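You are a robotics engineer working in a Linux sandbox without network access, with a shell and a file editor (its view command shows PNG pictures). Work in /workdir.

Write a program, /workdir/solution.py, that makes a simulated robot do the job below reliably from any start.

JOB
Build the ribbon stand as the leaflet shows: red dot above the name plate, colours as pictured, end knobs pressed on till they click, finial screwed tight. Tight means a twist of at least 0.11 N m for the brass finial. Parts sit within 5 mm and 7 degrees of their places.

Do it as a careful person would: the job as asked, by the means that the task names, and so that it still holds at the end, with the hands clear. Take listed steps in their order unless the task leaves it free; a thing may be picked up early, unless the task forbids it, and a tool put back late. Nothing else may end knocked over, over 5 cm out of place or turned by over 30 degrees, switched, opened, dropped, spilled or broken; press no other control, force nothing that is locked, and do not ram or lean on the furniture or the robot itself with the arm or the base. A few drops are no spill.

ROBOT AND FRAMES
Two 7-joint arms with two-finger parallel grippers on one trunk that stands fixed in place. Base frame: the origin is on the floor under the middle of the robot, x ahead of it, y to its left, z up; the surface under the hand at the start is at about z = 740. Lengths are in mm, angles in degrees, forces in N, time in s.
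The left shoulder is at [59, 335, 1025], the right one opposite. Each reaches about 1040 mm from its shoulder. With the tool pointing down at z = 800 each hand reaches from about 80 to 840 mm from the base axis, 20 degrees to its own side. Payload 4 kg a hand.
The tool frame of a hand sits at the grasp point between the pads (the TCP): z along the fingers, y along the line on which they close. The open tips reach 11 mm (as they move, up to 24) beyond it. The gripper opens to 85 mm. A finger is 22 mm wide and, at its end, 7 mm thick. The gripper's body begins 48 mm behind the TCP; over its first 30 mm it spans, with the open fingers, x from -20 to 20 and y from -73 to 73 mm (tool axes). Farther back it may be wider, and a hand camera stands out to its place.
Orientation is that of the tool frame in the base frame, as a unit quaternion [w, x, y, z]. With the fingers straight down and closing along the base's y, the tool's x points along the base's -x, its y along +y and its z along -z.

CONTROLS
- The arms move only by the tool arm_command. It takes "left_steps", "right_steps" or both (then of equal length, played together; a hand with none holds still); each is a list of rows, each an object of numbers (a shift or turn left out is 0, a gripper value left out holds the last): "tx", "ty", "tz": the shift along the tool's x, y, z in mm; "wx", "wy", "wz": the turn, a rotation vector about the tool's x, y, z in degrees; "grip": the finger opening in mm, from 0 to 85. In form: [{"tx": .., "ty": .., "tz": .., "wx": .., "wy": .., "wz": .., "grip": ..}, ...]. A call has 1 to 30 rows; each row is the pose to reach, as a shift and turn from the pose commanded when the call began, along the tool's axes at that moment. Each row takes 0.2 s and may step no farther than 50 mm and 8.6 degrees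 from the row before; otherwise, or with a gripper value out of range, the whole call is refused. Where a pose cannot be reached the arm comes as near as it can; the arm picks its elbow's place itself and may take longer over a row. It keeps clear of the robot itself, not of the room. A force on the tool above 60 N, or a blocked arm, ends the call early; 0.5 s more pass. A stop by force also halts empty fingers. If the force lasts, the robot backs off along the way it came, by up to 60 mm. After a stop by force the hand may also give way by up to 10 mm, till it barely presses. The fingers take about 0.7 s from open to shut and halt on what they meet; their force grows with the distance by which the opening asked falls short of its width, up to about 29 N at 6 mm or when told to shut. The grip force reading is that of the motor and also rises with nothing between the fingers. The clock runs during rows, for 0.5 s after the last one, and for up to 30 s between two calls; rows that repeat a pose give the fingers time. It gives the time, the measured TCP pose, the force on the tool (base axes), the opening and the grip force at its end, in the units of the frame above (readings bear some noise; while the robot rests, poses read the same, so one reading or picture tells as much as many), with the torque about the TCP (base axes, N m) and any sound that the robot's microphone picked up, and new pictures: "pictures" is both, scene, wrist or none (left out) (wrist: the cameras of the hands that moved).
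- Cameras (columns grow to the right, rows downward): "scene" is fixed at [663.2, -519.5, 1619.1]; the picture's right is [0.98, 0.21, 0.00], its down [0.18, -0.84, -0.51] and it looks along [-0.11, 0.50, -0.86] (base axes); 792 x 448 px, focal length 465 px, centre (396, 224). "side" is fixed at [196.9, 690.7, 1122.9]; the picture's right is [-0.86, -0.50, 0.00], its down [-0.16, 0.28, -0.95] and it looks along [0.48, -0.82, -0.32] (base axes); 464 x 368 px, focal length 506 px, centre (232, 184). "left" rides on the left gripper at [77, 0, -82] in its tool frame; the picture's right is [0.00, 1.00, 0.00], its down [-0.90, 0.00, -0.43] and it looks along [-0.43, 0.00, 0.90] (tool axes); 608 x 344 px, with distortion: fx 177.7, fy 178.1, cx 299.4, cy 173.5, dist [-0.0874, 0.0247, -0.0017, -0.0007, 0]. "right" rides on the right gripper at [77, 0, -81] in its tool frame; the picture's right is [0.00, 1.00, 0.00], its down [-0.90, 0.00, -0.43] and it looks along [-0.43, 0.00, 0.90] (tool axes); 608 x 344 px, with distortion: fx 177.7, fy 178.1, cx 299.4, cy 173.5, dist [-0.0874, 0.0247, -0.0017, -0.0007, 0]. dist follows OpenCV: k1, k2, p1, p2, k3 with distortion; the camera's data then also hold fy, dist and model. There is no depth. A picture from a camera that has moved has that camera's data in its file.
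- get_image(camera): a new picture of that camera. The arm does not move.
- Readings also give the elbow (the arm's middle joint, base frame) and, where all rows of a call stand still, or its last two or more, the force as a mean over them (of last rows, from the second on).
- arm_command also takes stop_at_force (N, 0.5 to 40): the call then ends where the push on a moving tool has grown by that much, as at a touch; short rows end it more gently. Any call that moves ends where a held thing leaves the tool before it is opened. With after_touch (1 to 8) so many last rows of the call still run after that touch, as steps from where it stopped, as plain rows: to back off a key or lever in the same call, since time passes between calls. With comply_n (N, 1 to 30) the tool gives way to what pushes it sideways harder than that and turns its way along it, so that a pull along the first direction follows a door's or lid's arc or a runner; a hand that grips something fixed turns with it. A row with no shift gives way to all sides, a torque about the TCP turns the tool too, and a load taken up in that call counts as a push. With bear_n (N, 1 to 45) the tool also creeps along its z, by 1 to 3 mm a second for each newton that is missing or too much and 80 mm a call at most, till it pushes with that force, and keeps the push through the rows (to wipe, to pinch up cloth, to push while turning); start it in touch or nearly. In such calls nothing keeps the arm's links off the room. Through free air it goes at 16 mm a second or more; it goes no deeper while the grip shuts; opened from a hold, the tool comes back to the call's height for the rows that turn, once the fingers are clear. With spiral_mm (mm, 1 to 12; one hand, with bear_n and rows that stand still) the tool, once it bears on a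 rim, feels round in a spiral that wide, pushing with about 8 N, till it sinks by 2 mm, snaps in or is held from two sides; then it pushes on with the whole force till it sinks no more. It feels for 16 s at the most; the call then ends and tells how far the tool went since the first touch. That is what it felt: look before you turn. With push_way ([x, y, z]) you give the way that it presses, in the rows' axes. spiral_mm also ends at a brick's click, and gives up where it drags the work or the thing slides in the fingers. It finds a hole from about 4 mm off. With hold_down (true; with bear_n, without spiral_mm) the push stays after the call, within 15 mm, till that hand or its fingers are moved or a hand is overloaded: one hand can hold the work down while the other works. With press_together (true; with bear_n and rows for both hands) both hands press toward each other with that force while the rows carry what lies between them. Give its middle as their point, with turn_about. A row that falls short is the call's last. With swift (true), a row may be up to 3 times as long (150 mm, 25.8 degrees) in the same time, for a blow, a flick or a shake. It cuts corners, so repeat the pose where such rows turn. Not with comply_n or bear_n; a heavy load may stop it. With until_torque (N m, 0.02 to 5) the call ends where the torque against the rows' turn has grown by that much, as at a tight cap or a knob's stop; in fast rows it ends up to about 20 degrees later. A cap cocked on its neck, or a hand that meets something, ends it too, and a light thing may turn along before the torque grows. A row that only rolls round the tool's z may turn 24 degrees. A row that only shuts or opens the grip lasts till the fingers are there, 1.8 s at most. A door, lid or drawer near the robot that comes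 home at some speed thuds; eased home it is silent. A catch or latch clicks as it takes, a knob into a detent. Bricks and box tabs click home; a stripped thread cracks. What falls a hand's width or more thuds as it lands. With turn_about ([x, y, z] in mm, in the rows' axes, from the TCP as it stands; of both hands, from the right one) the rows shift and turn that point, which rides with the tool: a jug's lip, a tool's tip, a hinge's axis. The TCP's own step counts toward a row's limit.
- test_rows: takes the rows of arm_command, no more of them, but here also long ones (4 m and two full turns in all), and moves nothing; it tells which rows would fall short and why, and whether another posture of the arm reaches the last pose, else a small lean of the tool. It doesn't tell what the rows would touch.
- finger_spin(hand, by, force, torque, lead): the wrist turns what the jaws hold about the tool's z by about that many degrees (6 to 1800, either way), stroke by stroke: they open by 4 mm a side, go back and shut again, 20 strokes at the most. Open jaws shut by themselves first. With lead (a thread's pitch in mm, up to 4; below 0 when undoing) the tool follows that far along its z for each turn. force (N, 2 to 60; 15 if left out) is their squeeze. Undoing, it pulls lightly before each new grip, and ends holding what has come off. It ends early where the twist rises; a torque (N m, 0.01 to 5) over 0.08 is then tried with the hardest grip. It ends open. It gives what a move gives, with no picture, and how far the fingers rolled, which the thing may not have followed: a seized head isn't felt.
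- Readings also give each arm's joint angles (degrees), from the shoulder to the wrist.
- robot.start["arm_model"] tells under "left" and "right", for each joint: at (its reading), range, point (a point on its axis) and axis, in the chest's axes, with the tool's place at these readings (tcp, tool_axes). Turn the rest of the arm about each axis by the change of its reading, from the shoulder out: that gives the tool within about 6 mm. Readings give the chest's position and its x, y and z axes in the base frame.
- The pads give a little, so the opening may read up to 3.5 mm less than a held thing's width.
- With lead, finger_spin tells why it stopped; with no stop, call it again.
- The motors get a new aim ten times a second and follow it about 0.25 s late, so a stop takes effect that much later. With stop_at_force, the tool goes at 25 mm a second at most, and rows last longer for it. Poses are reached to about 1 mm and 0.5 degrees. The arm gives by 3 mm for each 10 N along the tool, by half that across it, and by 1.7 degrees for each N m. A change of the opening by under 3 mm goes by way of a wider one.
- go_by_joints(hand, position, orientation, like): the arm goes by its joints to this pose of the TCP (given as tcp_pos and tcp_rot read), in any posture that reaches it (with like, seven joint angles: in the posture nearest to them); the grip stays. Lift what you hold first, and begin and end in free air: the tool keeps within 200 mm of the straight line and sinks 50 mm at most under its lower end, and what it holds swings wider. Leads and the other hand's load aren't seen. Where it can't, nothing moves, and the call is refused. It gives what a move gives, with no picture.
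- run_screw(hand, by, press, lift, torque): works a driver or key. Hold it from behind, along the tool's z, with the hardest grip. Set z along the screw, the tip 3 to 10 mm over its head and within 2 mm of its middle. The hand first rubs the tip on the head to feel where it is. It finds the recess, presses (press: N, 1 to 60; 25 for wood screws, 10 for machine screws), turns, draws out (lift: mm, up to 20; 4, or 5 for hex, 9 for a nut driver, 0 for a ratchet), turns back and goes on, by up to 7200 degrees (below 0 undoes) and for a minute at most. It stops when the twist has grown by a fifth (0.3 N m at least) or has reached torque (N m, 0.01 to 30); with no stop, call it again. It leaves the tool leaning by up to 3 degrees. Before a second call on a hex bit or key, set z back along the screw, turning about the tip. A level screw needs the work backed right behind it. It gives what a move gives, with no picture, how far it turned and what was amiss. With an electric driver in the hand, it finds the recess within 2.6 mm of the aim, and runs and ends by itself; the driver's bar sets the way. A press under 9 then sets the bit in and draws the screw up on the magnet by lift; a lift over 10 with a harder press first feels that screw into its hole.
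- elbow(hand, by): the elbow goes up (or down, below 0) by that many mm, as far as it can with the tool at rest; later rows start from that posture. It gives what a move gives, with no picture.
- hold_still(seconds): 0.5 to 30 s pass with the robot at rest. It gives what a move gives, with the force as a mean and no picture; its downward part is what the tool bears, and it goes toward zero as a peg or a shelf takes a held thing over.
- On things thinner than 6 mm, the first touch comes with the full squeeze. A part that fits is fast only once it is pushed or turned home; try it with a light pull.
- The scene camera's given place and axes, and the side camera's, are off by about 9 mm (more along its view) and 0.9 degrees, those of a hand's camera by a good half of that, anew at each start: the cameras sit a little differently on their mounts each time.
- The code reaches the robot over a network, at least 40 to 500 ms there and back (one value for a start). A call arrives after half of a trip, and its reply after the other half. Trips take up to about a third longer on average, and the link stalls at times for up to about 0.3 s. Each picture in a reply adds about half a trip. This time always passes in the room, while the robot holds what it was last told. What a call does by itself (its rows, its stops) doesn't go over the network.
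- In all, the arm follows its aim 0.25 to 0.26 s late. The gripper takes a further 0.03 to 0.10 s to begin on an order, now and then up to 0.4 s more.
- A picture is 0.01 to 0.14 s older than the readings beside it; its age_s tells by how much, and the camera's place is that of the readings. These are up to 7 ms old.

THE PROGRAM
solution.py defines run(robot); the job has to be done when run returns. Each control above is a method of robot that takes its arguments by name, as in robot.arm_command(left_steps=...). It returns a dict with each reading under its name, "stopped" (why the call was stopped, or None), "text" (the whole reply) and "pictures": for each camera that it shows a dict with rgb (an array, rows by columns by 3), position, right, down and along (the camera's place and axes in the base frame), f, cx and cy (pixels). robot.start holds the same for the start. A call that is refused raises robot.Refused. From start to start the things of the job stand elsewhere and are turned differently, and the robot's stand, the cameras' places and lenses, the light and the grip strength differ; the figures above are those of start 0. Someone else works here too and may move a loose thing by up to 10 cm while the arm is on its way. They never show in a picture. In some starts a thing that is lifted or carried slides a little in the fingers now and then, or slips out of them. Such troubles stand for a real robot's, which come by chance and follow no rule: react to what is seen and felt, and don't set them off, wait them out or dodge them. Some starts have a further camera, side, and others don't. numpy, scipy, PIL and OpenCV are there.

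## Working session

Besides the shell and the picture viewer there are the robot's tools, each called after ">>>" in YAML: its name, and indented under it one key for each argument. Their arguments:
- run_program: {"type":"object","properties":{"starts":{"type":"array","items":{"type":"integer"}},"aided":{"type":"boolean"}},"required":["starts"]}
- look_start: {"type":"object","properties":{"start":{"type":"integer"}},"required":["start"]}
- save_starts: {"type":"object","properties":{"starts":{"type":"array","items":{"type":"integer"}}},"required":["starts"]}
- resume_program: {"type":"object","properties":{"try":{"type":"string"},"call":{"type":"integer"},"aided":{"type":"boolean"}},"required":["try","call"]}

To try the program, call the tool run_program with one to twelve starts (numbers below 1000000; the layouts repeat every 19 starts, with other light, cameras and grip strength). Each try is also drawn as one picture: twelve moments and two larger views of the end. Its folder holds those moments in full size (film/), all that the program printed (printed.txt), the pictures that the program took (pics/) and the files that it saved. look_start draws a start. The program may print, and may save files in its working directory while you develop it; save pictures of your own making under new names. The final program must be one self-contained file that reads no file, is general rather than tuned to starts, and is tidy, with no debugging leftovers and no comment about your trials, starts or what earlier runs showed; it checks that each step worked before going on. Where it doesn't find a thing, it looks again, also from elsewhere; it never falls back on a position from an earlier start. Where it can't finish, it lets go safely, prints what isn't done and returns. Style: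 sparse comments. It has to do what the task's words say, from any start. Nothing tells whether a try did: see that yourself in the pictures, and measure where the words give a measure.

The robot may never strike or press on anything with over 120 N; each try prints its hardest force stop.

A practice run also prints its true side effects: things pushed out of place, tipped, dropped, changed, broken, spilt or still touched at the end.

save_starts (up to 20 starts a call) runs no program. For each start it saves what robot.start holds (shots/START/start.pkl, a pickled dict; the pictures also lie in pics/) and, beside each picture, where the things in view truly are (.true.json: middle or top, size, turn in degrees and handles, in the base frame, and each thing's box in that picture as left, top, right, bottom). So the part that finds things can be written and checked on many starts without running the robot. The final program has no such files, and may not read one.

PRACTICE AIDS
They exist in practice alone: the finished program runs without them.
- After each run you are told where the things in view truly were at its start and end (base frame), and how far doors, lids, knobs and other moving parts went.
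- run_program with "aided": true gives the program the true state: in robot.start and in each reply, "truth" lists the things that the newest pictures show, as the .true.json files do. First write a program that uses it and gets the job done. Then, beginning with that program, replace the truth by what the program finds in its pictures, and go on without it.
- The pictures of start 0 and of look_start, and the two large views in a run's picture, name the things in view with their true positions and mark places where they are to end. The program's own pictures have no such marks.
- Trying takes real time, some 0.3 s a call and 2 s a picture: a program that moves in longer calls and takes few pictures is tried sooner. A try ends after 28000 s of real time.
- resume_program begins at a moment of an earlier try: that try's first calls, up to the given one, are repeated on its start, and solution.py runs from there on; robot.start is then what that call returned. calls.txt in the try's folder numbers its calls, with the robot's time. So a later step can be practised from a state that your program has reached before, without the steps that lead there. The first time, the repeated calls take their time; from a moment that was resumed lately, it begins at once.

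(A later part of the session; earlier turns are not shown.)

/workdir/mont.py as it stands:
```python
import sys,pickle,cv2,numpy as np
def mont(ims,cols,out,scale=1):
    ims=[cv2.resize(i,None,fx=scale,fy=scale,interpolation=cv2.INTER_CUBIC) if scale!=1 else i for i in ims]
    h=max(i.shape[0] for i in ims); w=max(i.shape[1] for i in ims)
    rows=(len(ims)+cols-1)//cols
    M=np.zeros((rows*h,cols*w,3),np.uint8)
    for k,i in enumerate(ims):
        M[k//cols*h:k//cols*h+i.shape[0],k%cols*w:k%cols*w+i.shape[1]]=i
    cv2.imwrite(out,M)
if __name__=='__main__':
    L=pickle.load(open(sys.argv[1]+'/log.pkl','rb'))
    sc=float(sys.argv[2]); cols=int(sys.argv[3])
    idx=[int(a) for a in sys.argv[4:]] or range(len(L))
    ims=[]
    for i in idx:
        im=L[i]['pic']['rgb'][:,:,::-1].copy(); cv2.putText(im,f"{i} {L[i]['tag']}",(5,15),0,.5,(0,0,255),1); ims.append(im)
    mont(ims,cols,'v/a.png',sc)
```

```bash
cd /workdir && cat src/e_arm.py src/f_plan.py
```

```text
# ---------------------------------------------------------------- the arms

SHOULDER_JOINT, UPPER_ARM, FOREARM, WRIST = vec(60, 330, 1025), 420.8, 314.3, vec(0, 0, -309.4)
JOINT_MIDDLE, JOINT_SPAN = vec(0, 56, 0, 77, 0, 62, 0), vec(160, 44, 160, 62, 160, 49, 162)
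ELBOW_OUT = 12.0
CAMERA = vec(77, 0, -82)
PARK = (390, 470, 1110, 90, 0)
STRIDE = vec(1, 1, 1, 4, 5, 2)


def about_z_y(first, second):
    return turn(first * Z) @ turn(second * Y)


def bearing(v):
    return heading(v), np.degrees(np.arctan2(np.hypot(v[0], v[1]), v[2]))


def paced(poses, mm, degrees, eased=True):
    """Poses along a path, at most so far apart."""
    spans = [max(1e-6, *np.divide(a.apart(b), (mm, degrees))) for a, b in zip(poses, poses[1:])]
    marks = np.cumsum([0] + spans)
    counts = np.arange(1, np.ceil(marks[-1]) + (3 if eased else 1))
    speeds = np.minimum(np.minimum(counts, counts[::-1]), 3 if eased else 1)
    places = np.interp(np.cumsum(speeds) / speeds.sum() * marks[-1], marks, np.arange(len(poses)))
    legs = np.minimum(places.astype(int), len(spans) - 1)
    return [poses[k].toward(poses[k + 1], place - k) for k, place in zip(legs, places)]


class Hand:
    def __init__(self, robot, readings, name):
        self.robot, self.readings, self.name = robot, readings, name
        self.side = 1 if name == "left" else -1
        self.mirror = np.diag([1.0, self.side, 1.0])
        self.mount, self.other = Mount(), None
        self.aim, self.load, self.hold, self.width = self.pose, None, None, 0.0
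        self.sounds = ""

    @property
    def pose(self):
        w, x, y, z = self.readings[f"{self.name}_tcp_rot"]
        return Pose(self.readings[f"{self.name}_tcp_pos"], Rotation.from_quat([x, y, z, w]).as_matrix())

    @property
    def opening(self):
        return min(float(self.readings[f"{self.name}_grip_width"]), 85.0)

    @property
    def force(self):
        return vec(*self.readings[f"{self.name}_contact_force"])

    def station(self, x, y, z, yaw, tilt):
        return Pose((x, self.side * y, z), leaning(self.side * yaw, tilt))

    def elbow(self, wrist):
        """Where the elbow is kept for a place of the wrist: high and a little outward."""
        reach = self.mirror @ wrist - SHOULDER_JOINT
        length, way = norm(reach), unit(reach)
        along = min((UPPER_ARM ** 2 - FOREARM ** 2 + length ** 2) / (2 * length), UPPER_ARM)
        up = unit(across(Z, way))
        aside = np.sqrt(UPPER_ARM ** 2 - along ** 2) * (cos(ELBOW_OUT) * up + sin(ELBOW_OUT) * cross(up, way))
        return self.mirror @ (SHOULDER_JOINT + along * way + aside)

    def forearm(self, wrist):
        """The first four joint angles and the forearm's axes, as of a left arm."""
        elbow = self.elbow(wrist)
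        q1, q2 = bearing(self.mirror @ elbow - SHOULDER_JOINT)
        axes = about_z_y(q1, q2)
        q3, q4 = bearing(self.mirror @ (wrist - elbow) @ axes)
        return (-q1, q2, q3, q4), axes @ about_z_y(q3, q4)

    def joints(self, pose):
        angles, axes = self.forearm(pose.out(WRIST))
        rest = axes.T @ self.mirror @ pose.R @ self.mirror
        return vec(*angles, *bearing(rest[:, 2]), -heading(rest[2]))

    def stance(self, pose):
        """The wrist's place and its three joint angles."""
        return np.r_[pose.out(WRIST), self.joints(pose)[4:]]

    def pose_of(self, stance):
        R = self.forearm(stance[:3])[1] @ about_z_y(*stance[3:5]) @ turn((stance[5] + 180) * Z)
        return Pose(stance[:3], self.mirror @ R @ self.mirror) @ Pose(-WRIST)

    def strain(self, pose):
        """0 with all joints in the middle of their ranges, 1 with one of them near its end."""
        return np.max(np.abs(self.joints(pose) - JOINT_MIDDLE) / JOINT_SPAN)

    def balls(self, pose=None, opening=None):
        pose = pose or self.pose
        local = hand_balls(round(opening or self.opening))
        forearm = np.linspace(pose.out(WRIST), self.elbow(pose.out(WRIST)), 5)[1:]
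        return np.vstack([np.c_[pose.out(local[:, :3]), local[:, 3]], np.c_[forearm, np.full(4, 55.0)]])

    def call(self, control, **arguments):
        try:
            reply = getattr(self.robot, control)(**arguments)
        except self.robot.Refused as refusal:
            raise Trouble(f"the {self.name} arm cannot do that: {refusal}") from None
        self.readings.update(reply)
        self.sounds += " ".join(row for row in reply["text"].splitlines() if "heard" in row)
        return reply

    def act(self, aim, control, **arguments):
        """Makes a move that should end at the aim; tells why it stopped, if it did."""
        stopped = self.call(control, **arguments)["stopped"]
        astray = stopped or max(aim.apart(self.pose)) > 2
        self.aim = self.pose if astray else aim.toward(self.pose, 0.5)
        if self.load:
            self.load.pose = self.pose @ self.hold
            if self.opening < 0.4 * self.width:
                load, self.load = self.load, None
                raise Lost(load, "slipped out of the fingers")
        return stopped

    def follow(self, poses, **options):
        for first in range(0, len(poses), 30):
            batch = poses[first:first + 30]
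            steps = [self.aim.inverse() @ pose for pose in batch]
            rows = [dict(zip(("tx", "ty", "tz", "wx", "wy", "wz"), map(float, [*step.p, *turn_of(step.R)])))
                    for step in steps]
            stopped = self.act(batch[-1], "arm_command", **{f"{self.name}_steps": rows}, **options)
            if stopped:
                return stopped
        return None

    def move(self, *poses, mm=40):
        stopped = self.follow(paced([self.aim, *poses], mm, 7))
        if stopped or max(self.pose.apart(poses[-1])) > 10:
            raise Trouble(f"the {self.name} hand did not get through ({stopped or 'out of reach'})")

    def shift(self, by, mm=15):
        self.move(self.aim.shifted(by), mm=mm)

    def feel(self, *poses, force, mm=2.0):
        """Goes on slowly till it meets with that force; tells whether it did."""
        return bool(self.follow(paced([self.aim, *poses], mm, 2, False), stop_at_force=force))

    def grip(self, opening):
        self.act(self.aim, "arm_command", **{f"{self.name}_steps": [{"grip": float(opening)}, {}]})

    def let_go(self, opening):
        self.load = None
        self.grip(min(opening, 85))

    def go_by_joints(self, pose):
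        x, y, z, w = map(float, Rotation.from_matrix(pose.R).as_quat())
        self.act(pose, "go_by_joints", hand=self.name, position=pose.p.tolist(), orientation=[w, x, y, z],
                 like=self.joints(pose).tolist())

    def raise_elbow(self):
        off = self.elbow(self.pose.out(WRIST)) - self.readings[f"{self.name}_elbow"]
        if norm(off) > 80 and off[2] > 10:
            self.act(self.aim, "elbow", hand=self.name, by=float(off[2]))

    def look(self):
        picture = self.call("get_image", camera=self.name)["pictures"][self.name]
        body = Thing(Shape("wrist", [Cone(-370, -70, 48), Box((30, 97), (-45, 45), (-168, -80))], radius=380),
                     self.other.pose)
        blinds = [gripper(hand.pose, hand.opening) for hand in (self, self.other)] + [body]
        return View(picture, self.mount, blinds, self.pose)


# ---------------------------------------------------------------- planning

class Grip:
    """The pads on either side of a part's axis, tilted from it, with their tips no lower on the part than low."""

    def __init__(self, width, low, tilt, depth=10.4, sides=None):
        self.width, self.opening, self.sides = width, min(width + 24, 85), sides
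        height = low + 11 * abs(sin(tilt)) + depth * cos(tilt)
        self.tool = Pose(height * Z, leaning(0, tilt)) @ Pose((depth - tip_reach(width)) * Z)

    def tools(self, pose):
        return [pose @ Pose(R=turn(side * Z)) @ self.tool for side in self.sides or range(0, 360, 15)]


FLAT = (-45, -60, -75, -90, 75, 60)
GRIPS = {
    FOOT: [Grip(width, 15.5, tilt, sides=sides) for tilt in (0, 15, -15, 30)
           for width, sides in ((43, (0, 180)), (55, (90, 270)))],
    POST: [Grip(width, 160 - abs(tilt) / 2, tilt, 10.4 if abs(tilt) < 45 else 5, sides)
           for tilt in (0, 20, -20, 35, -35, -50, -65, 65) for width, sides in ((28, (0, 180)), (40, (90, 270)))],
    FINIAL: [Grip(29, 7, tilt) for tilt in (0, 15, 30, -30, 45)] + [Grip(29, 9, tilt, 6) for tilt in FLAT],
    ARM: [Grip(15, 36, tilt) for tilt in (30, 40, 20, 50, -30, 60, -45, -60)]
    + [Grip(15, 39, tilt, (5.8 - 11 * cos(tilt)) / abs(sin(tilt))) for tilt in FLAT],
    SPOOL: [Grip(56, 3, tilt) for tilt in (30, 40, 20, 50, -30, 0, -15, *FLAT)],
    KNOB: [Grip(28, 2, tilt) for tilt in (30, 40, 20, 50, -30, 0, -15)] + [Grip(28, 1, tilt, 6) for tilt in FLAT]
    + [Grip(28, 7, tilt, 5) for tilt in (-135, -150, 180)],
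}


class Move:
    """One hand's way to take a part from where it is to a goal."""

    def __init__(self, hand, grip, part, start, pick, put, goal):
        self.hand, self.grip, self.part, self.start = hand, grip, part, start
        self.pick, self.put, self.goal = pick, put, goal


class Planner:
    HOVER = 65.0

    def __init__(self, scene, hands):
        self.scene, self.hands = scene, hands

    def cost(self, hand, poses, opening, ignoring=()):
        """Low where a hand takes these poses with ease and with room to spare, infinite where it cannot."""
        strain = 0
        for pose in poses:
            strain = max(strain, hand.strain(pose))
            if strain > 1:
                return np.inf
        balls = np.vstack([hand.balls(pose, opening) for pose in poses])
        if (balls[:, 2] - balls[:, 3]).min() < TABLE + 1:
            return np.inf
        bay = np.minimum(balls[:, :3] - hand.other.station(*PARK).p - 80 * Z, (np.inf, np.inf, 0))
        gap = min(self.scene.clearance(balls, ignoring).min(), (norm(bay) - balls[:, 3]).min() - 115)
        return np.inf if gap < 1.5 else strain ** 4 + 3 * max(1 - gap / 25, 0) ** 2

    def visit_costs(self, hand, grip, part, pose, way, hosts=()):
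        """The cost of each tool pose of a grip, reached against the way out."""
        return np.array([self.cost(hand, [tool.shifted(d * way) for d in (0, 25, self.HOVER)], grip.opening,
                                   (part, *hosts)) + 4 * (1 + tool.axis[2]) * (way[2] < 0.5) - 2 * (way[2] < 0.5)
                         for tool in grip.tools(pose)])

    def carry(self, part, start, goal, way=Z, hosts=()):
        """The best move of a part from a start to a goal that is left along the way, or None."""
        starts = [start]
        if part.shape is SPOOL and abs(start.axis[2]) < 0.9:
            starts.append(start.turned(turn(180 * start.R[:, 0]), part.at(start).middle))
        best, least = None, np.inf
        for rank, grip in enumerate(GRIPS[part.shape]):
            for hand, pose in itertools.product(self.hands, starts):
                puts = self.visit_costs(hand, grip, part, goal, way, hosts)
                if puts.min() == np.inf:
                    continue
                picks = self.visit_costs(hand, grip, part, pose, Z)
                i, j = [(picks + puts).argmin()] * 2 if grip.sides else (picks.argmin(), puts.argmin())
                if picks[i] + puts[j] + 0.5 * rank < least:
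                    least = picks[i] + puts[j] + 0.5 * rank
                    best = Move(hand, grip, part, pose, grip.tools(pose)[i], grip.tools(goal)[j], goal)
            if least < 3.5 + 0.7 * rank:
                break
        return best

    def free_spots(self, part, near):
        """Places on the table with room for a part, well apart, the handiest first."""
        spots = self.scene.table.spots(20, 70)
        gaps = self.scene.clearance(np.c_[spots + 8 * Z, np.full(len(spots), part.shape.radius)], [part])
        rating = norm(spots[:, :2] - near[:2]) - 3 * gaps
        chosen = []
        for k in np.argsort(rating):
            if gaps[k] > 20 and all(norm(spots[k] - spot) > 55 for spot in chosen):
                chosen.append(spots[k])
                if len(chosen) == 6:
                    break
        return [spot * (1, 1, 0) for spot in chosen]

    def stopovers(self, part, near):
        """Poses in which to set a part down: upright for choice, else lying."""
        spots = self.free_spots(part, near)
        poses = [Pose(spot, turn(yaw * Z)) @ part.shape.rests[0] for spot in spots
                 for yaw in ([0] if part.shape.round else range(0, 360, 90))]
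        if part.shape.round:
            poses += [Pose(spot, turn(yaw * Z)) @ part.shape.rests[1] for spot in spots[:2] for yaw in (115, -115)]
        return [pose for pose in poses if self.scene.clearance(part.at(pose).balls, [part]).min() > 10]

    def relay(self, part, goal, hosts):
        """A move to a place on the table from which the part can go to its goal, or at least nearer to it."""
        fallback = None
        for pose in self.stopovers(part, vec(450, 0, 0) + 100 * goal.axis):
            move = self.carry(part, part.pose, pose)
            if move and self.carry(part, pose, goal, goal.axis, hosts):
                return move
            fallback = fallback or move
        return fallback

    def site(self):
        """Where the foot should stand so that each hand has one side of the post before it."""
        foot = self.scene.one(FOOT)
        options = [(-60, foot.pose)] + [(0, Pose(foot.pose.p + shift, turn((yaw + more) * Z)))
                                        for shift in grid(*[np.arange(-120, 121, 20)] * 2, [0])
                                        for yaw in [np.copysign(90, heading(foot.pose.R[:, 0]))] for more in (0, -12, 12)]
        rated = []
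        for rating, pose in options:
            balls, skew = foot.at(pose).balls, abs(wrap(heading(pose.R[:, 0]) - 90, 180))
            gap = self.scene.clearance(balls, [foot]).min()
            covers = any(foot.at(pose).distance(other.pose.p + Z) < 0 for other in self.scene.besides(foot))
            if gap > 10 and skew < 16 and not covers and self.scene.table.inside(balls[:, :3]).min() > 30:
                off = norm(np.maximum(np.abs(pose.p[:2] - (540, 20)) - 50, 0))
                rated.append((rating + 0.3 * norm(pose.p - foot.pose.p) + off + 2 * skew - 2 * min(gap, 40), pose))
        return [pose for _, pose in sorted(rated, key=lambda option: option[0])[:8]]

    def vantage(self, hand, target, ways, busy=None):
        """A pose from which a hand's camera sees the target from one of these offsets, or None."""
        busy = hand.other.balls() if busy is None else busy
        best, least = None, np.inf
        for rank, way in enumerate(ways):
            for sight in ((-0.2, 0, 1), (-0.25, 0.65, 0.9), (-0.25, -0.65, 0.9)):
                facing = swing(unit(vec(*sight)), -unit(way))
                for roll in range(0, 360, 20):
                    R = turn(roll * unit(way)) @ facing
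                    pose = Pose(target + way - R @ CAMERA, R)
                    cost = self.cost(hand, [pose], 85) + 1 + R[2, 2] + 0.2 * rank if R[2, 2] < -0.4 else np.inf
                    if cost < least and self.gaps(hand, pose, busy, 85).min() > 28:
                        best, least = pose, cost
            if least < 0.7 + 0.3 * rank:
                break
        return best

    def gaps(self, hand, pose, busy, opening=None):
        """The room round each ball of a hand and its load."""
        balls = hand.balls(pose, opening)
        if hand.load:
            balls = np.vstack([balls, hand.load.at(pose @ hand.hold).balls])
        apart = (norm(balls[:, None, :3] - busy[:, :3]) - busy[:, 3]).min(1) - 15
        return np.minimum(self.scene.clearance(balls, [hand.load]), np.minimum(apart, balls[:, 2] - TABLE) - balls[:, 3])

    def route(self, hand, goal, room):
        """A short path to the goal that keeps so far from everything and well above the table, or None."""
        busy = hand.other.balls()
        ends = [(pose, self.gaps(hand, pose, busy) - 3) for pose in (hand.aim, goal)]

        def clear(stance):
            pose = hand.pose_of(stance)
            floor = min(TABLE + 160, *(end.p[2] - 10 + max(norm((pose.p - end.p)[:2]) - 100, 0) for end, _ in ends))
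            needed = np.min([gaps + 0.08 * norm(pose.p - end.p) for end, gaps in ends], 0)
            return pose.p[2] > floor and hand.strain(pose) < 1.08 \
                and np.all(self.gaps(hand, pose, busy) > np.minimum(needed, room))

        nodes = [hand.stance(end.shifted(up * Z - back * across(end.axis, Z)))
                 for up in (0, 50, 110, 180) for back in (0, 50, 100) for end, _ in ends]
        dice = np.random.default_rng(0)
        nodes += [nodes[0] + dice.random(6) * (nodes[1] - nodes[0]) + dice.normal((-30, 0, 130, 0, 0, 0), 80 / STRIDE)
                  for _ in range(100)]
        nodes = np.array(nodes[:2] + list(filter(clear, nodes[2:])))
        lengths = norm((nodes[:, None] - nodes) * STRIDE) + 40

        @functools.lru_cache(None)
        def leg(i, j):
            stances = np.linspace(nodes[i], nodes[j], int(lengths[i, j] / 20))[1:]
            return all(map(clear, [*stances[3::4], *stances])) and list(map(hand.pose_of, stances))

        for _ in range(600):
            onward, at, path = csgraph.dijkstra(lengths, indices=1, return_predecessors=True)[1], 0, []
            if onward[0] < 0:
                break
            while at != 1 and leg(at, onward[at]):
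                path, at = path + leg(at, onward[at]), onward[at]
            if at == 1:
                return path
            lengths[at, onward[at]] = lengths[onward[at], at] = 0
        return None
```

```bash
cd /workdir && cat src/g_job.py
```

```text
# ---------------------------------------------------------------- the job

class Slot:
    """A part's place on the stand: its pose on the host, and how far the part slides into it."""

    def __init__(self, name, shape, host, seat, lead, colour=None):
        self.name, self.shape, self.host, self.seat = name, shape, host, seat
        self.lead, self.colour = lead, colour
        self.part, self.done = None, False

    @property
    def pose(self):
        return self.host.part.pose @ self.seat


class Builder:
    SURVEY = ((480, 420, 1060, 90, 20), (500, 180, 1050, 180, 25), (500, 20, 1050, 255, -10),
              (480, 130, 1050, 10, 10), (480, 200, 1050, 90, 50))

    def __init__(self, robot):
        readings = dict(robot.start)
        self.hands = [Hand(robot, readings, name) for name in ("left", "right")]
        self.hands[0].other, self.hands[1].other = self.hands[::-1]
        self.scene = Scene()
        self.planner = Planner(self.scene, self.hands)
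        self.foot = Slot("foot", FOOT, None, None, 0)
        self.post = Slot("post", POST, self.foot, Pose(PLATE * Z), SOCKET - PLATE)
        self.finial = Slot("finial", FINIAL, self.post, Pose((POST_TOP + 6) * Z), 5)
        arms, spools, knobs = [], [], []
        for colour, side, height in PEGS:
            hole = Pose((side * (20 - TENON), 0, height), turn(side * 90 * Y))
            arms.append(Slot(f"arm for the {colour} spool", ARM, self.post, hole, TENON))
            spools.append(Slot(f"{colour} spool", SPOOL, arms[-1], Pose(TENON * Z), ARM.length - TENON, colour))
            knobs.append(Slot(f"knob for the {colour} spool", KNOB, arms[-1], Pose(SHOULDER * Z), ARM.length - SHOULDER))
        self.slots = [self.foot, self.post, self.finial, *arms[::-1], *spools, *knobs]

    # ---- getting about and looking

    def travel(self, hand, goal):
        if max(hand.pose.apart(goal)) < 2:
            return
        hand.raise_elbow()
        path = self.planner.route(hand, goal, 30) or self.planner.route(hand, goal, 12)
        if not path:
            raise Trouble(f"the {hand.name} hand has no clear way")
        hand.move(*path, mm=25 if hand.load else 40)

    def park(self, hand):
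        self.travel(hand, hand.station(*PARK))

    def look(self, hand):
        view = hand.look()
        self.scene.balance(view)
        return view

    def survey(self, stations, shift=(0, 0, 0)):
        views = []
        for hand in self.hands:
            self.park(hand.other)
            for station in stations:
                self.travel(hand, hand.station(*station).shifted(shift))
                views.append(self.look(hand))
        return views

    def begin(self):
        for hand in self.hands:
            hand.shift(max(PARK[2] - hand.pose.p[2], 0) * Z, 40)
        for hand in sorted(self.hands, key=lambda hand: -abs(hand.pose.p[1])):
            hand.go_by_joints(hand.station(*PARK))
        for shift in ((0, 0, 0), (40, 0, 10), (-40, 0, 10)):
            self.scene.things = []
            try:
                return self.scene.take_stock(self.survey(self.SURVEY, shift))
            except Trouble as trouble:
                print(f"Looking again: {trouble}.")
        raise Trouble("the kit was not all found")

    def confirm(self, things, free, views, reaches=(5, 3, 2, 1.5), least=0.4):
        """Refits things that move as one; if the first is not there, leaves them and says so."""
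        before = [thing.pose for thing in things]
        fit([(things, free)], views, self.scene.things, reaches)
        hits, count = np.sum([evidence(thing, views, self.scene.things) for thing in things], 0)
        if hits > least * max(count, 20):
            return True
        for thing, pose in zip(things, before):
            thing.pose = pose
        return False

    def riders(self, thing):
        """A thing and all that it carries."""
        if thing.shape is HOLDER:
            return [thing] + [arm for arm in self.scene.all(ARM) if thing.distance(arm.pose.p) < 0]
        return [thing] + [rider for slot in self.slots if slot.part and slot.host and slot.host.part is thing
                          for rider in self.riders(slot.part)]

    def close_views(self, target, count):
        views = []
        hand = self.hands[bool(target[1] < 0)]
        self.park(hand.other)
        for side in (90, -90, 180, 0)[:count]:
            ways = [distance * turn((side + more) * Z) @ vec(cos(up), 0, sin(up))
                    for up, distance in ((55, 210), (70, 240), (70, 380)) for more in (0, 35, -35)]
            pose = self.planner.vantage(hand, target, ways)
            if pose:
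                self.travel(hand, pose)
                views.append(self.look(hand))
        return views

    def refind(self, thing, views):
        """Searches the table for a thing that is no longer where it was."""
        riders = self.riders(thing)
        others = self.scene.besides(*riders)
        search = Search(views, [other for other in others if other.shape not in (FOOT, HOLDER)], *self.scene.table.bounds)
        for found in self.scene.find(search, thing.shape, thing.shape.rests, others):
            if thing.shape is HOLDER:
                found.pose.R = turn(wrap(heading((thing.pose.R.T @ found.pose.R)[:, 0]), 90) * Z) @ thing.pose.R
            moved = found.pose @ thing.pose.inverse()
            for rider in riders:
                rider.pose = moved @ rider.pose
            return True
        return False

    def review(self, lost=None):
        """Looks the table over and brings the scene up to date."""
        views, missing = [], []
        for stations in (self.SURVEY[1::3], self.SURVEY[:1] + self.SURVEY[2:4]):
            views += self.survey(stations, 20 * Z)
            carried = [rider for thing in self.scene.things for rider in self.riders(thing)[1:]]
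            missing = [thing for thing in self.scene.besides(*carried)
                       if not self.confirm(self.riders(thing), resting(thing), views, (3, 2, 1.5))
                       and not self.refind(thing, views)]
            if not missing:
                break
        if lost in missing:
            raise Trouble(f"the {lost} is not to be found")
        if lost and lost not in carried and (lost.shape is KNOB or not lost.upright):
            face(lost, self.close_views(lost.middle, 3), self.scene.things)

    # ---- handling

    def pick_up(self, move):
        hand, part = move.hand, move.part
        self.park(hand.other)
        hand.grip(move.grip.opening)
        self.travel(hand, move.pick.shifted(Planner.HOVER * Z))
        part.pose = move.start
        views = [self.look(hand)]
        if not self.confirm([part], resting(part), views, least=0.3):
            raise Lost(part, "is not where it was")
        tool = part.pose @ move.start.inverse() @ move.pick
        hand.move(tool.shifted(45 * Z), mm=15)
        if hand.feel(tool, force=6, mm=4.5):
            hand.move(tool.shifted(Planner.HOVER * Z), mm=15)
            raise Lost(part, "could not be reached")
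        hand.grip(0)
        if not -4.5 < hand.opening - move.grip.width < 3:
            hand.grip(move.grip.opening)
            hand.shift(Planner.HOVER * Z)
            raise Lost(part, "was not between the fingers")
        hand.load, hand.width = part, hand.opening
        hand.hold = self.squared(hand.pose.inverse() @ part.pose, part.shape)
        hand.shift(Planner.HOVER * Z, 8)

    @staticmethod
    def squared(hold, shape):
        """The pose in the tool frame into which the pads push a part."""
        if shape.round:
            R = swing(hold.axis, across(hold.axis, Y))
        else:
            side = hold.R[:, np.abs(hold.R[1]).argmax()]
            R = swing(side * np.sign(side[1]), Y)
        hold = hold.turned(R, np.zeros(3))
        return hold.shifted(-hold.p[1] * Y)

    def check_hold(self, hand, views):
        """Sees how the part sits in the fingers, where it may have slid."""
        x, y, z = hand.pose.R.T
        kept, slid = hand.load, hand.load.at(hand.load.pose)
        others = self.scene.besides(kept)
        fit([([kept], freedoms((x, z), (y,), 0.3, 0.4))], views, others, (2, 1.5))
        fit([([slid], freedoms((x, z), (y,), 3, 4))], views, others, (9, 6, 4, 3, 2, 1.5))
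        if agreement(slid, views, others) > agreement(kept, views, others) + 0.06:
            kept.pose = slid.pose
        hand.hold = hand.pose.inverse() @ kept.pose

    @staticmethod
    def tool_for(hand, goal, like):
        """The tool pose nearest to like that brings the held part to the goal."""
        if not hand.load.shape.round:
            return goal @ hand.hold.inverse()
        R = swing(like.R @ hand.hold.axis, goal.axis) @ like.R
        return Pose(goal.p - R @ hand.hold.p, R)

    def set_down(self, hand, goal, like):
        part = hand.load
        self.travel(hand, self.tool_for(hand, goal, like).shifted(Planner.HOVER * Z))
        self.check_hold(hand, [self.look(hand)])
        tool = self.tool_for(hand, goal, like)
        hand.move(tool.shifted(40 * Z), mm=10)
        if not hand.feel(tool.shifted(6 * Z), force=8, mm=4.5):
            hand.feel(tool.shifted(-10 * Z), force=4, mm=1.2)
        if norm(part.pose.p - goal.p) > 9:
            hand.shift(50 * Z)
            raise Trouble(f"something is in the way of the {part}")
        hand.let_go(hand.width + 24)
        part.pose = goal
        hand.shift(Planner.HOVER * Z)
        if not self.confirm([part], resting(part), [self.look(hand)]):
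            raise Lost(part, "did not stay where it was put")

    def put_aside(self, hand):
        part = hand.load
        self.park(hand.other)
        for goal in self.planner.stopovers(part, part.middle):
            tools = [goal @ Pose(R=turn(roll * Z)) @ hand.hold.inverse()
                     for roll in (range(0, 360, 15) if part.shape.round else [0])]
            costs = [self.planner.cost(hand, [tool, tool.shifted(Planner.HOVER * Z)], min(hand.width + 24, 85), [part])
                     for tool in [tool.shifted(2 * Z) for tool in tools]]
            if min(costs) < np.inf:
                return self.set_down(hand, goal, tools[np.argmin(costs)])
        raise Trouble(f"there is no place for the {part}")

    # ---- the steps

    def place_foot(self):
        foot = self.scene.one(FOOT)
        for pose in self.planner.site():
            move = pose is not foot.pose and self.planner.carry(foot, foot.pose, pose)
            if move:
                self.pick_up(move)
                self.set_down(move.hand, move.goal, move.put)
            if move or pose is foot.pose:
                self.foot.part = foot
                return
        raise Trouble("there is no room for the stand")

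    def fetch(self, slot):
        """Picks up a part for a slot, by way of the table if one hand cannot do it in one go."""
        used = [other.part for other in self.slots]
        hosts = [slot.host.part] if slot.shape in (SPOOL, KNOB) else []
        parts = [part for part in self.scene.all(slot.shape) if part not in used and part.colour == slot.colour]
        shoulder = SHOULDER_JOINT * (1, np.sign(slot.pose.axis[1]), 1)
        parts.sort(key=lambda part: norm(part.middle - shoulder) - norm(part.middle - shoulder * (1, -1, 1)) / 2)
        for _ in range(3):
            moves = (self.planner.carry(part, part.pose, slot.pose, slot.pose.axis, hosts) for part in parts)
            move = next(filter(None, moves), None)
            if move:
                self.pick_up(move)
                return move
            move = next(filter(None, (self.planner.relay(part, slot.pose, hosts) for part in parts)), None)
            if not move:
                break
            self.pick_up(move)
            self.set_down(move.hand, move.goal, move.put)
        raise Trouble(f"no hand can bring the {slot.name}")

    def watch(self, hand, slot, tool):
        """Brings the free hand's camera to where it sees the slot from the side; tells whether it did."""
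        target = slot.pose.out((0, 0, slot.lead + 10))
        front = self.foot.part.pose.R[:, 1] * -np.sign(self.foot.part.pose.R[0, 1])
        ways = [distance * (cos(up) * turn(hand.side * aside * Z) @ front + sin(up) * Z)
                for up, aside, distance in ((25, 0, 210), (25, 18, 210), (38, 0, 220), (38, 18, 220), (38, 10, 270),
                                            (50, 15, 250), (38, 35, 250), (55, 35, 290))]
        pose = self.planner.vantage(hand.other, target, ways, np.vstack([hand.balls(), hand.balls(tool, 85)]))
        if pose:
            if hand.other.opening < 80:
                hand.other.grip(85)
            self.travel(hand.other, pose)
        return bool(pose)

    def check_stand(self, slot, views):
        if slot is self.post:
            if not self.confirm([self.foot.part], freedoms((X, Y), (Z,), 2, 1), views, least=0.3):
                raise Lost(self.foot.part, "is not where it was")
            return
        sway = np.hstack([freedoms((X, Y), (X, Y), 2, 0.5), freedoms((), (Z,), degrees=0.3)])
        if not self.confirm(self.riders(self.post.part), sway, views, least=0.3):
            raise Lost(self.foot.part, "is not where it was")
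        if slot.host.shape is ARM:
            self.check_seat(slot.host, views)

    def check_seat(self, slot, views):
        """How far a part stands out from its seat, or None if it is not seen there."""
        x, y, z = slot.part.pose.R.T
        play = np.hstack([freedoms((x, y), (x, y), 0.5, 1), freedoms((z,), (), 2)])
        if self.confirm(self.riders(slot.part), play, views, (4, 3, 2, 1.5), 0.3):
            return slot.pose.into(slot.part.pose.p)[2]
        return None

    def mouth(self, slot, gap):
        """The part's pose in line with its slot, a gap short of touching."""
        home = self.home(slot)
        return Pose(slot.pose.out((0, 0, slot.lead)) + gap * home.axis, home.R)

    @staticmethod
    def home(slot):
        return slot.host.pose @ slot.seat if slot.host.shape is ARM else slot.pose

    def push_home(self, hand, slot):
        """Slides the held part in; tells whether it went all the way."""
        home = self.home(slot)
        tool = self.tool_for(hand, home, hand.aim)
        hand.sounds = ""
        for force in (4, 3):
            hand.feel(*[tool][:int(home.into(hand.load.pose.p)[2] > 3)], tool.shifted(-12 * home.axis), force=force, mm=1.5)
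            if slot.shape is KNOB:
                if "snap" in hand.sounds or "click" in hand.sounds:
                    return True
            elif home.into(hand.load.pose.p)[2] < 2.5:
                if slot.shape is SPOOL:
                    hand.move(tool.shifted(2 * home.axis), mm=2)
                return True
        return False

    def insert(self, slot):
        move = self.fetch(slot)
        hand, part, way = move.hand, move.part, self.home(slot).axis
        off_axis = across(move.put.out(CAMERA) - slot.pose.p, way)
        peek = -unit(off_axis) * 35 * (norm(off_axis) < 50)
        self.travel(hand, self.tool_for(hand, self.mouth(slot, 25), move.put).shifted(peek))
        eyes = [hand, hand.other] if self.watch(hand, slot, move.put) else [hand]
        for nudge in ((0, 0), (0, 0), (1.3, 0), (-1.3, 0), (0, 1.3), (0, -1.3)):
            views = [self.look(eye) for eye in eyes]
            self.check_stand(slot, views)
            self.check_hold(hand, views)
            aside = slot.pose.R[:, :2] @ nudge
            hand.move(*[self.tool_for(hand, self.mouth(slot, gap), move.put).shifted(aside) for gap in (18, 5)], mm=8)
            if self.push_home(hand, slot):
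                break
            hand.shift(((self.mouth(slot, 25).p - part.pose.p) @ way) * way, 4)
            hand.shift(peek)
        else:
            raise Trouble(f"the {slot.name} does not go on")
        hand.let_go(move.grip.opening)
        slot.part, part.pose = part, slot.pose
        hand.shift(Planner.HOVER * way, 10)
        views = [self.look(eye) for eye in eyes]
        self.check_stand(slot, views)
        if self.check_seat(slot, views) is None:
            slot.part = None
            raise Lost(part, "did not stay on")

    def screw_finial(self):
        finial, grip = self.finial.part, GRIPS[FINIAL][0]
        seat = Pose(finial.pose.p, self.post.part.pose.R)
        _, hand, tool = min(((cost + norm(hand.pose.p - tool.p) / 300 + hand.pose.apart(tool)[1] / 200, hand, tool)
                             for hand in self.hands
                             for cost, tool in zip(self.planner.visit_costs(hand, grip, finial, seat, Z), grip.tools(seat))),
                            key=lambda option: option[0])
        self.park(hand.other)
        self.travel(hand, tool.shifted(Planner.HOVER * Z))
        if hand.feel(tool, force=6, mm=4.5):
            hand.shift(Planner.HOVER * Z)
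            raise Trouble("the finial could not be reached")
        tight = False
        for _ in range(6):
            stopped = hand.act(hand.aim, "finger_spin", hand=hand.name, by=720, force=20, torque=0.2, lead=1)
            if stopped:
                tight = "rose to the torque" in stopped
                break
        hand.let_go(grip.opening)
        hand.shift(Planner.HOVER * Z, 10)
        if not tight:
            raise Trouble("the finial did not come tight")
        self.finial.seat = Pose(POST_TOP * Z)
        finial.pose = self.finial.pose

    def do(self, slot):
        if slot is self.foot:
            self.place_foot()
        elif not slot.part:
            self.insert(slot)
        if slot is self.finial:
            self.screw_finial()
        slot.done = True

    def build(self):
        self.begin()
        for slot in self.slots:
            lost = None
            for attempt in range(5):
                try:
                    if attempt:
                        for hand in self.hands:
                            if hand.load:
                                self.put_aside(hand)
                        self.review(lost)
                    self.do(slot)
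                    break
                except Trouble as trouble:
                    print(f"At the {slot.name}: {trouble}.")
                    lost = getattr(trouble, "thing", None)
            else:
                return

    def leave(self):
        for hand in self.hands:
            try:
                if hand.load:
                    self.put_aside(hand)
                self.park(hand)
            except Trouble as trouble:
                print(f"While leaving: {trouble}.")


def run(robot):
    builder = Builder(robot)
    try:
        builder.build()
    except Trouble as trouble:
        print(f"Stopped: {trouble}.")
    builder.leave()
    undone = [slot.name for slot in builder.slots if not slot.done]
    print(f"Not done: {', '.join(undone)}." if undone else "The ribbon stand is built.")
```

```bash
cd /workdir && cat devwrap.py build.sh lg.sh off.py; ls
```

```text
# ================================================================ development only
import pickle, traceback, time, inspect
_run = run
_SH = {'iron foot': 'foot', 'wooden post': 'post', 'spool arm': 'arm', 'ribbon spool': 'spool', 'end knob': 'knob', 'finial': 'finial', 'arm holder': 'holder', 'leaflet': 'leaflet'}
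np.set_printoptions(precision=1, suppress=True, linewidth=250)


class _Spy:
    def __init__(s, robot):
        s.r, s.start, s.Refused = robot, robot.start, robot.Refused
        s.n, s.calls, s.looks, s.truth, s.f = 0, [], [], robot.start.get('truth') or [], open('dev.txt', 'w')
        s.clock, s.b, s.known = 0, None, {}

    def say(s, *a):
        print('%4d %6.1f' % (s.n, s.clock), *a, file=s.f, flush=True)

    def true(s, thing):
        L = [t for t in s.truth if any(k in t['name'] and v == thing.shape.name for k, v in _SH.items())]
        if not L: return ''
        t = min(L, key=lambda t: norm(vec(*t['centre']) - thing.middle))
        return 'ERR %s yaw %s/%.1f tilt %s/%.1f' % (thing.middle - t['centre'], t['yaw'], heading(thing.pose.R[:, 0]), t['tilt'], angle(thing.pose.axis, Z))

    def __getattr__(s, name):
        def call(**k):
            s.n += 1
            try: rep = getattr(s.r, name)(**k)
            except s.r.Refused as e:
                s.say('REFUSED', name, e); raise
            s.truth = rep.get('truth') or s.truth
            s.clock = rep.get('clock', s.clock)
            slim = {a: b for a, b in rep.items() if a != 'pictures'}
            slim['pictures'] = {c: {a: b for a, b in p.items() if a != 'rgb'} for c, p in (rep.get('pictures') or {}).items()}
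            s.calls.append((name, k, slim))
            h = k.get('hand') or k.get('camera') or ('left' if 'left_steps' in k else 'right')
            who = '<'.join([f.function for f in inspect.stack(0)[1:] if f.function not in ('call', 'act', 'follow', 'w', '<listcomp>')][:3])
            ex = [x for x in rep['text'].split('\n') if not x.startswith(('left_', 'right_', 'clock', 'chest')) and 'allow a turn' not in x and not x.startswith('stopped')]
            if name == 'get_image': s.say('  pic', h, who, '#%d' % len(s.looks))
            else:
                H = s.b.hands[h == 'right']; extra = ''
                w, x, y, z = rep[h + '_tcp_rot']; P = Pose(rep[h + '_tcp_pos'], Rotation.from_quat([x, y, z, w]).as_matrix())
                if name == 'arm_command':
                    r = k[h + '_steps'][-1]
                    aim = H.aim @ Pose([r.get(a, 0) for a in ('tx', 'ty', 'tz')], turn([r.get(a, 0) for a in ('wx', 'wy', 'wz')]))
                    extra = 'n%d off %s %.1f' % (len(k[h + '_steps']), P.p - aim.p, aim.apart(P)[1])
                s.say('  ', h[0], who, P.p, extra, 'el %.0f' % norm(H.elbow(P.out(WRIST)) - rep[h + '_elbow']), 'F', vec(*rep[h + '_contact_force']), 'w', rep[h + '_grip_width'], (rep['stopped'] or '').replace('the force on the tool changed by as much as was asked', 'FSTOP').replace('stopped in ', '').split('; the commanded')[0], ex or '')
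                if H.load and name == 'arm_command' and 'move' in who: s.say('     load', s.true(H.load.at(P @ H.hold)))
            return rep
        return call


def run(robot):
    spy = _Spy(robot)

    def hook(cls, name, before=None, after=None):
        old = getattr(cls, name)
        def w(self, *a, **k):
            memo = before(self, *a, **k) if before else None
            r = old(self, *a, **k)
            if after: after(self, r, memo, *a, **k)
            return r
        setattr(cls, name, w)

    def snap(b, r, memo, hand):
        T = b.scene.things
        spy.looks.append(dict(n=spy.n, call=len(spy.calls) - 1, hand=hand.name, truth=spy.truth,
                              readings={a: v for a, v in hand.readings.items() if a not in ('pictures', 'truth', 'arm_model', 'text')},
                              things=[(t.shape.name, t.pose.p, t.pose.R, t.colour) for t in T],
                              table=(b.scene.table.pose.p, b.scene.table.half, heading(b.scene.table.pose.R[:, 0])),
                              slots=[T.index(s.part) if s.part else None for s in b.slots],
                              hands=[(T.index(h.load) if h.load else None, h.mount.pose.p, h.mount.pose.R, h.mount.lever) for h in b.hands]))
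    hook(Builder, '__init__', after=lambda b, *a: setattr(spy, 'b', b))
    hook(Builder, 'look', after=snap)
    hook(Builder, 'do', lambda b, slot: spy.say('=====', slot.name))
    hook(Builder, 'pick_up', lambda b, m: spy.say('PICK', m.part, m.hand.name, 'grip', GRIPS[m.part.shape].index(m.grip), m.part.pose.p))
    hook(Builder, 'confirm', lambda b, things, *a, **k: things[0].pose,
         lambda b, r, old, things, free, views, *a, **k: spy.say('confirm', things[0], r, 'agree %.2f/%d' % (agreement(things[0], views, b.scene.things), evidence(things[0], views, b.scene.things)[1]), 'moved %.1f %.1f' % old.apart(things[0].pose), spy.true(things[0])))
    hook(Builder, 'check_hold', lambda b, hand, views: hand.load.pose,
         lambda b, r, old, hand, views: spy.say('hold', hand.load, 'agree %.2f/%d' % (agreement(hand.load, views, b.scene.things), evidence(hand.load, views, b.scene.things)[1]), 'moved %.1f %.1f' % old.apart(hand.load.pose), spy.true(hand.load)))
    old_init = Trouble.__init__
    def init(self, *a):
        old_init(self, *a); spy.say('TROUBLE', *a)
    Trouble.__init__ = init
    try:
        _run(spy)
    except Exception:
        traceback.print_exc(); spy.say(traceback.format_exc())
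    finally:
        print('calls %d clock %.0f cpu %.0f' % (spy.n, spy.clock, time.process_time()))
        pickle.dump((spy.calls, spy.looks), open('log.pkl', 'wb'))
cd /workdir
cat src/*.py > solution.py
[ "$1" = dev ] && cat devwrap.py >> solution.py
python3 -c "import solution" && wc -l solution.py
# usage: lg.sh run pattern from to
awk -v a=${3:-0} -v b=${4:-9999} '$1>=a && $1<=b' runs/$1/dev.txt | grep -E "$2" | sed -E 's/ \((left|right) hand\)//; s/  +/ /g; s/\[ /[/g' | cut -d' ' -f2,4- | cut -c1-${W:-170}
from dev import *
BY={s.name:s for s in(FOOT,POST,HOLDER,LEAFLET,ARM,SPOOL,KNOB,FINIAL)}
class Dummy:
    class Refused(Exception): pass
class Run:
    def __init__(s,d):
        s.d=d=d if '/' in d else '/workdir/runs/'+d; s.calls,s.looks=pickle.load(open(d+'/log.pkl','rb'))
        s.files=[f for f in sorted(glob.glob(d+'/pics/*.png'),key=lambda f:int(f.split('/')[-1].split('_')[0])) if '/000_' not in f]
        s.who={};slot=None
        for l in open(d+'/dev.txt'):
            if '=====' in l: slot=l.split('=====')[1].strip()
            if '  pic ' in l: s.who[int(l.split('#')[1])]=(l.split()[4].split('<')[-1],slot)
    def builder(s,i):
        L=s.looks[i]; r=Dummy(); r.start=L['readings']; b=Builder(r)
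        b.scene.things=T=[Thing(BY[n],Pose(p,R),c) for n,p,R,c in L['things']]
        p,half,yaw=L['table']; b.scene.table=Table(p[:2],2*half,yaw)
        for sl,k in zip(b.slots,L['slots']): sl.part=None if k is None else T[k]; sl.done=k is not None
        for h,(k,p,R,lever) in zip(b.hands,L['hands']):
            h.mount.pose=Pose(p,R); h.mount.lever=lever
            if k is not None: h.load=T[k]; h.hold=h.pose.inverse()@h.load.pose; h.width=h.opening
        return b
    def view(s,b,i):
        L=s.looks[i]; h=b.hands[L['hand']=='right']; pic=dict(s.calls[L['call']][2]['pictures'][h.name]); pic['rgb']=cv2.imread(s.files[i])[:,:,::-1]
        h.readings.update(L['readings']); h.robot.get_image=lambda camera:{'pictures':{camera:pic},'text':''}
        v=b.look(h); v.raw=pic['rgb']; return v
    def at(s,n): return [i for i,L in enumerate(s.looks) if L['n']>=n][0]
    def true(s,i,thing):
        nm={'arm':'spool arm','spool':'ribbon spool'}.get(thing.shape.name,thing.shape.name)
        L=[t for t in s.looks[i]['truth']+s.looks[i-1]['truth'] if nm in t['name']]
        return min(L,key=lambda t:norm(thing.middle-t['centre'])) if L else None
def runs(pat): return [d for p in pat.split(',') for d in sorted(glob.glob('/workdir/runs/%s_*'%p))]
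_all.py
all.txt
build.sh
dev.py
devwrap.py
ev.py
exp
geo.py
lg.sh
m9.pkl
mock.py
mont.py
o.txt
o0
o1
off.py
pics
push.py
r.sh
runs
scenes.pkl
shots
solution.py
src
start0
t.py
t2.py
v
```

```bash
cd /workdir && ls runs | tr '\n' ' '; echo; ls runs/011_*6 2>/dev/null | head -20; cat dev.py push.py; python3 push.py 011 arm | cut -c1-220 | head -70
```

```text
002_start0 003_start13 004_start9 005_start9 006_start9 007_start12 007_start20 007_start21 007_start22 007_start24 007_start27 008_start9 009_start38 009_start42 009_start44 009_start45 009_start47 009_start48 009_start49 009_start51 009_start52 009_start53 009_start54 009_start55 010_start10 010_start13 010_start2 010_start9 011_start0 011_start1 011_start11 011_start12 011_start14 011_start16 011_start3 011_start4 011_start5 011_start6 011_start7 011_start8 
runs/011_start16:
calls.txt
dev.txt
film
film.png
log.pkl
pics
printed.txt
solution.py

runs/011_start6:
calls.txt
dev.txt
film
film.png
log.pkl
pics
printed.txt
solution.py
import glob,pickle,sys,time
SRC=''.join(open(f).read() for f in sorted(glob.glob('/workdir/src/*.py')))
open('/workdir/_all.py','w').write(SRC)
from _all import *
import _all
from mont import mont
np.set_printoptions(precision=2,suppress=True,linewidth=200)
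SH={'foot':FOOT,'post':POST,'spool arm':ARM,'ribbon spool':SPOOL,'knob':KNOB,'finial':FINIAL,'holder':HOLDER}
NAME={id(v):k for k,v in SH.items()}
def true_things(T):
    out=[]
    for t in T:
        for k,s in SH.items():
            if k in t['name'] and t['tilt']<3:
                th=Thing(s,Pose(vec(*t['centre'][:2],t['foot_top_z'][0]),turn(t['yaw']*Z)),t['name'].split()[1] if s is SPOOL else None); out.append(th)
    return out
def tcp(st,h):
    q=st[h+'_tcp_rot']; return Pose(st[h+'_tcp_pos'],Rotation.from_quat([q[1],q[2],q[3],q[0]]).as_matrix())
def mkview(e,mounts):
    v=View(e['pic'],mounts[e['cam']],[gripper(tcp(e['state'],h),e['state'][h+'_grip_width']) for h in('left','right')],tcp(e['state'],e['cam']) if e['cam'] in('left','right') else None); v.raw=e['pic']['rgb']; return v
def overlay(v,things,sc=2,box=None,others=None,col=(0,0,255)):
    im=cv2.resize(getattr(v,'raw',v.rgb).astype(np.uint8)[:,:,::-1],None,fx=sc,fy=sc,interpolation=cv2.INTER_CUBIC)
    for t in things:
        P,uv,n=v.edges(t,things if others is None else others)
        for p in uv: cv2.circle(im,tuple(np.int32(((p+.5)*sc-.5)*16)),12,col,-1,cv2.LINE_AA,4)
    if box is not None:
        b=np.int32(np.maximum(np.array(box),0)*sc); im=im[b[1]:b[3],b[0]:b[2]]
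    return im
def around(v,p,r):
    c=v.project(np.asarray(p,float)); return (c[0]-r,c[1]-r,c[0]+r,c[1]+r)
def ortho(v,pose,u,w,ur,wr,o,sc=4,grid=10):
    a,b=np.meshgrid(np.arange(ur[0],ur[1],1/sc),np.arange(wr[1],wr[0],-1/sc))
    im=sample(v.raw.astype(np.float32),v.project(pose.out(o+a[...,None]*u+b[...,None]*w))).astype(np.uint8)[:,:,::-1].copy()
    for x in np.arange(np.ceil(ur[0]/grid)*grid,ur[1],grid):
        for y in np.arange(np.ceil(wr[0]/grid)*grid,wr[1],grid):
            c=(int(round((x-ur[0])*sc)),int(round((wr[1]-y)*sc))); cv2.drawMarker(im,c,(255,0,0),0,5,1)
            if x==np.ceil(ur[0]/grid)*grid: cv2.putText(im,str(int(y)),(0,c[1]-2),0,.35,(0,0,255))
    return im
SETS=sorted(glob.glob('/workdir/runs/007_*')+glob.glob('/workdir/runs/009_*'))
def dataset(d):
    L=pickle.load(open(d+'/log.pkl','rb'))
    mounts={c:Mount() for c in('left','right')}
    T={}
    for e in L:
        for t in e['truth'] or []: T[t['name'],round(t['centre'][0]/1),round(t['centre'][1]/1)]=t
    V=[mkview(e,mounts) for e in L if e['tag']=='survey']
    return V,true_things(T.values()),mounts,[t for t in T.values() if 'leaf' in t['name']]
import pickle,sys,glob,re,numpy as np
np.set_printoptions(precision=1,suppress=True)
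what=sys.argv[2] if len(sys.argv)>2 else 'arm'
for d in sorted(glob.glob('runs/%s_*'%sys.argv[1])):
    calls,looks=pickle.load(open(d+'/log.pkl','rb')); out=[]; slot=''; skip=0
    for l in open(d+'/dev.txt'):
        if 'REFUSED' in l: skip+=1
        if '=====' in l:
            slot=l.split('=====')[1].strip()
            if slot.startswith(what) or (what=='spool' and len(slot.split())==2): out.append('|'+slot.split()[-2][0] if ' ' in slot else '|')
            else: slot=''
        if slot and 'feel<push_home' in l:
            r=calls[int(l.split()[0])-1-skip][2]; h='left' if l.split()[2]=='l' else 'right'; tc=np.array(r[h+'_tcp_pos'])
            T=r['truth']; P=[t for t in T if 'post' in t['name']]; nm={'arm':'spool arm','spool':'ribbon spool'}.get(what,what)
            A=sorted([t for t in T if nm in t['name']],key=lambda t:np.linalg.norm(tc-t['centre']))
            if not P or not A: out.append('?'); continue
            p,a=P[0],A[0]; v=np.array(a['centre'])-p['centre']
            gap=np.hypot(*v[:2])+v[2]*np.radians(p['tilt'])*.93-{'arm':31,'knob':70.5,'spool':35}.get(what,0)
            if what=='post': gap=p['centre'][2]-860
            if what=='finial': gap=a['centre'][2]-981
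            out.append('%.0f(%+.0f)%s'%(gap,r[h+'_contact_force'][2],'!' if 'heard' in l else ''))
    print(d[9:],' '.join(out))
start0 
start1 |p 1(-1) |b 0(-0) |g 7(+0) 6(+2) 10(+1) 9(+0) 15(-0) 13(-0) -0(+0) |r 30(+0) 22(-0) 26(+1) 13(+1) 25(+1) 14(+1) 26(-0) 22(+2) -0(-0)
start11 |p -1(-1) |b 0(+2) |g 0(+2) |r 1(-1)
start12 |p 3(+0) |b |b -1(-0) |g 27(+0) -0(+0) |r |r 27(+0) 24(+1) -1(-0)
start14 |p 10(+0) 4(-0) 27(+1) 27(+2) 30(+1) 29(+0) 6(+2) 5(+3) |b |b 0(+1) |g 30(+1) 30(+1) 30(-0) 30(+0) 28(+3) 28(+1) 7(+1) 0(+0) |r -0(-0)
start16 |p 3(+2) |b 0(-1) |g 12(-0) 11(-1) 0(+0) |r -0(+0)
start3 |p 26(+2) 15(+1) 2(+3) |b 29(+2) 29(+1) 0(+2) |g 27(+1) 27(+0) 29(+0) 29(+0) 29(+2) 28(+1) -0(+0) |r 0(-0)
start4 |p -1(-2) |b 3(+0) |g -0(-3) |r 7(-1) 7(-1) 9(-1) 8(+0) 24(-4) 14(-2) 1(-2)
start5 |p -1(+0) |b 11(+0) 11(+0) 13(+0) 13(-0) 0(+0) |g 27(+0) 18(+1) 2(-0) |r 26(+0) 0(+0)
start6 |p 26(-1) 21(-2) 17(-4) 11(-2) 18(-2) 17(-4) 29(-1) 23(-2) 16(-4) 5(-1) |b 5(-3) |g 30(+0) 28(-1) 27(-2) 27(-1) 16(-1) 13(-2) 30(-0) 30(-0) 25(-1) 16(-3) 18(-2) 10(-3) |g 25(-3) 18(-3) 27(-4) 17(-2) 17(-2) 11(-3) 
start7 |p 27(+3) 27(+2) 27(+1) 27(+1) 28(+2) 28(+2) -1(+1) |b 27(+2) 27(+0) 0(+1) |g -0(+0) |r 0(-1)
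start8 
```

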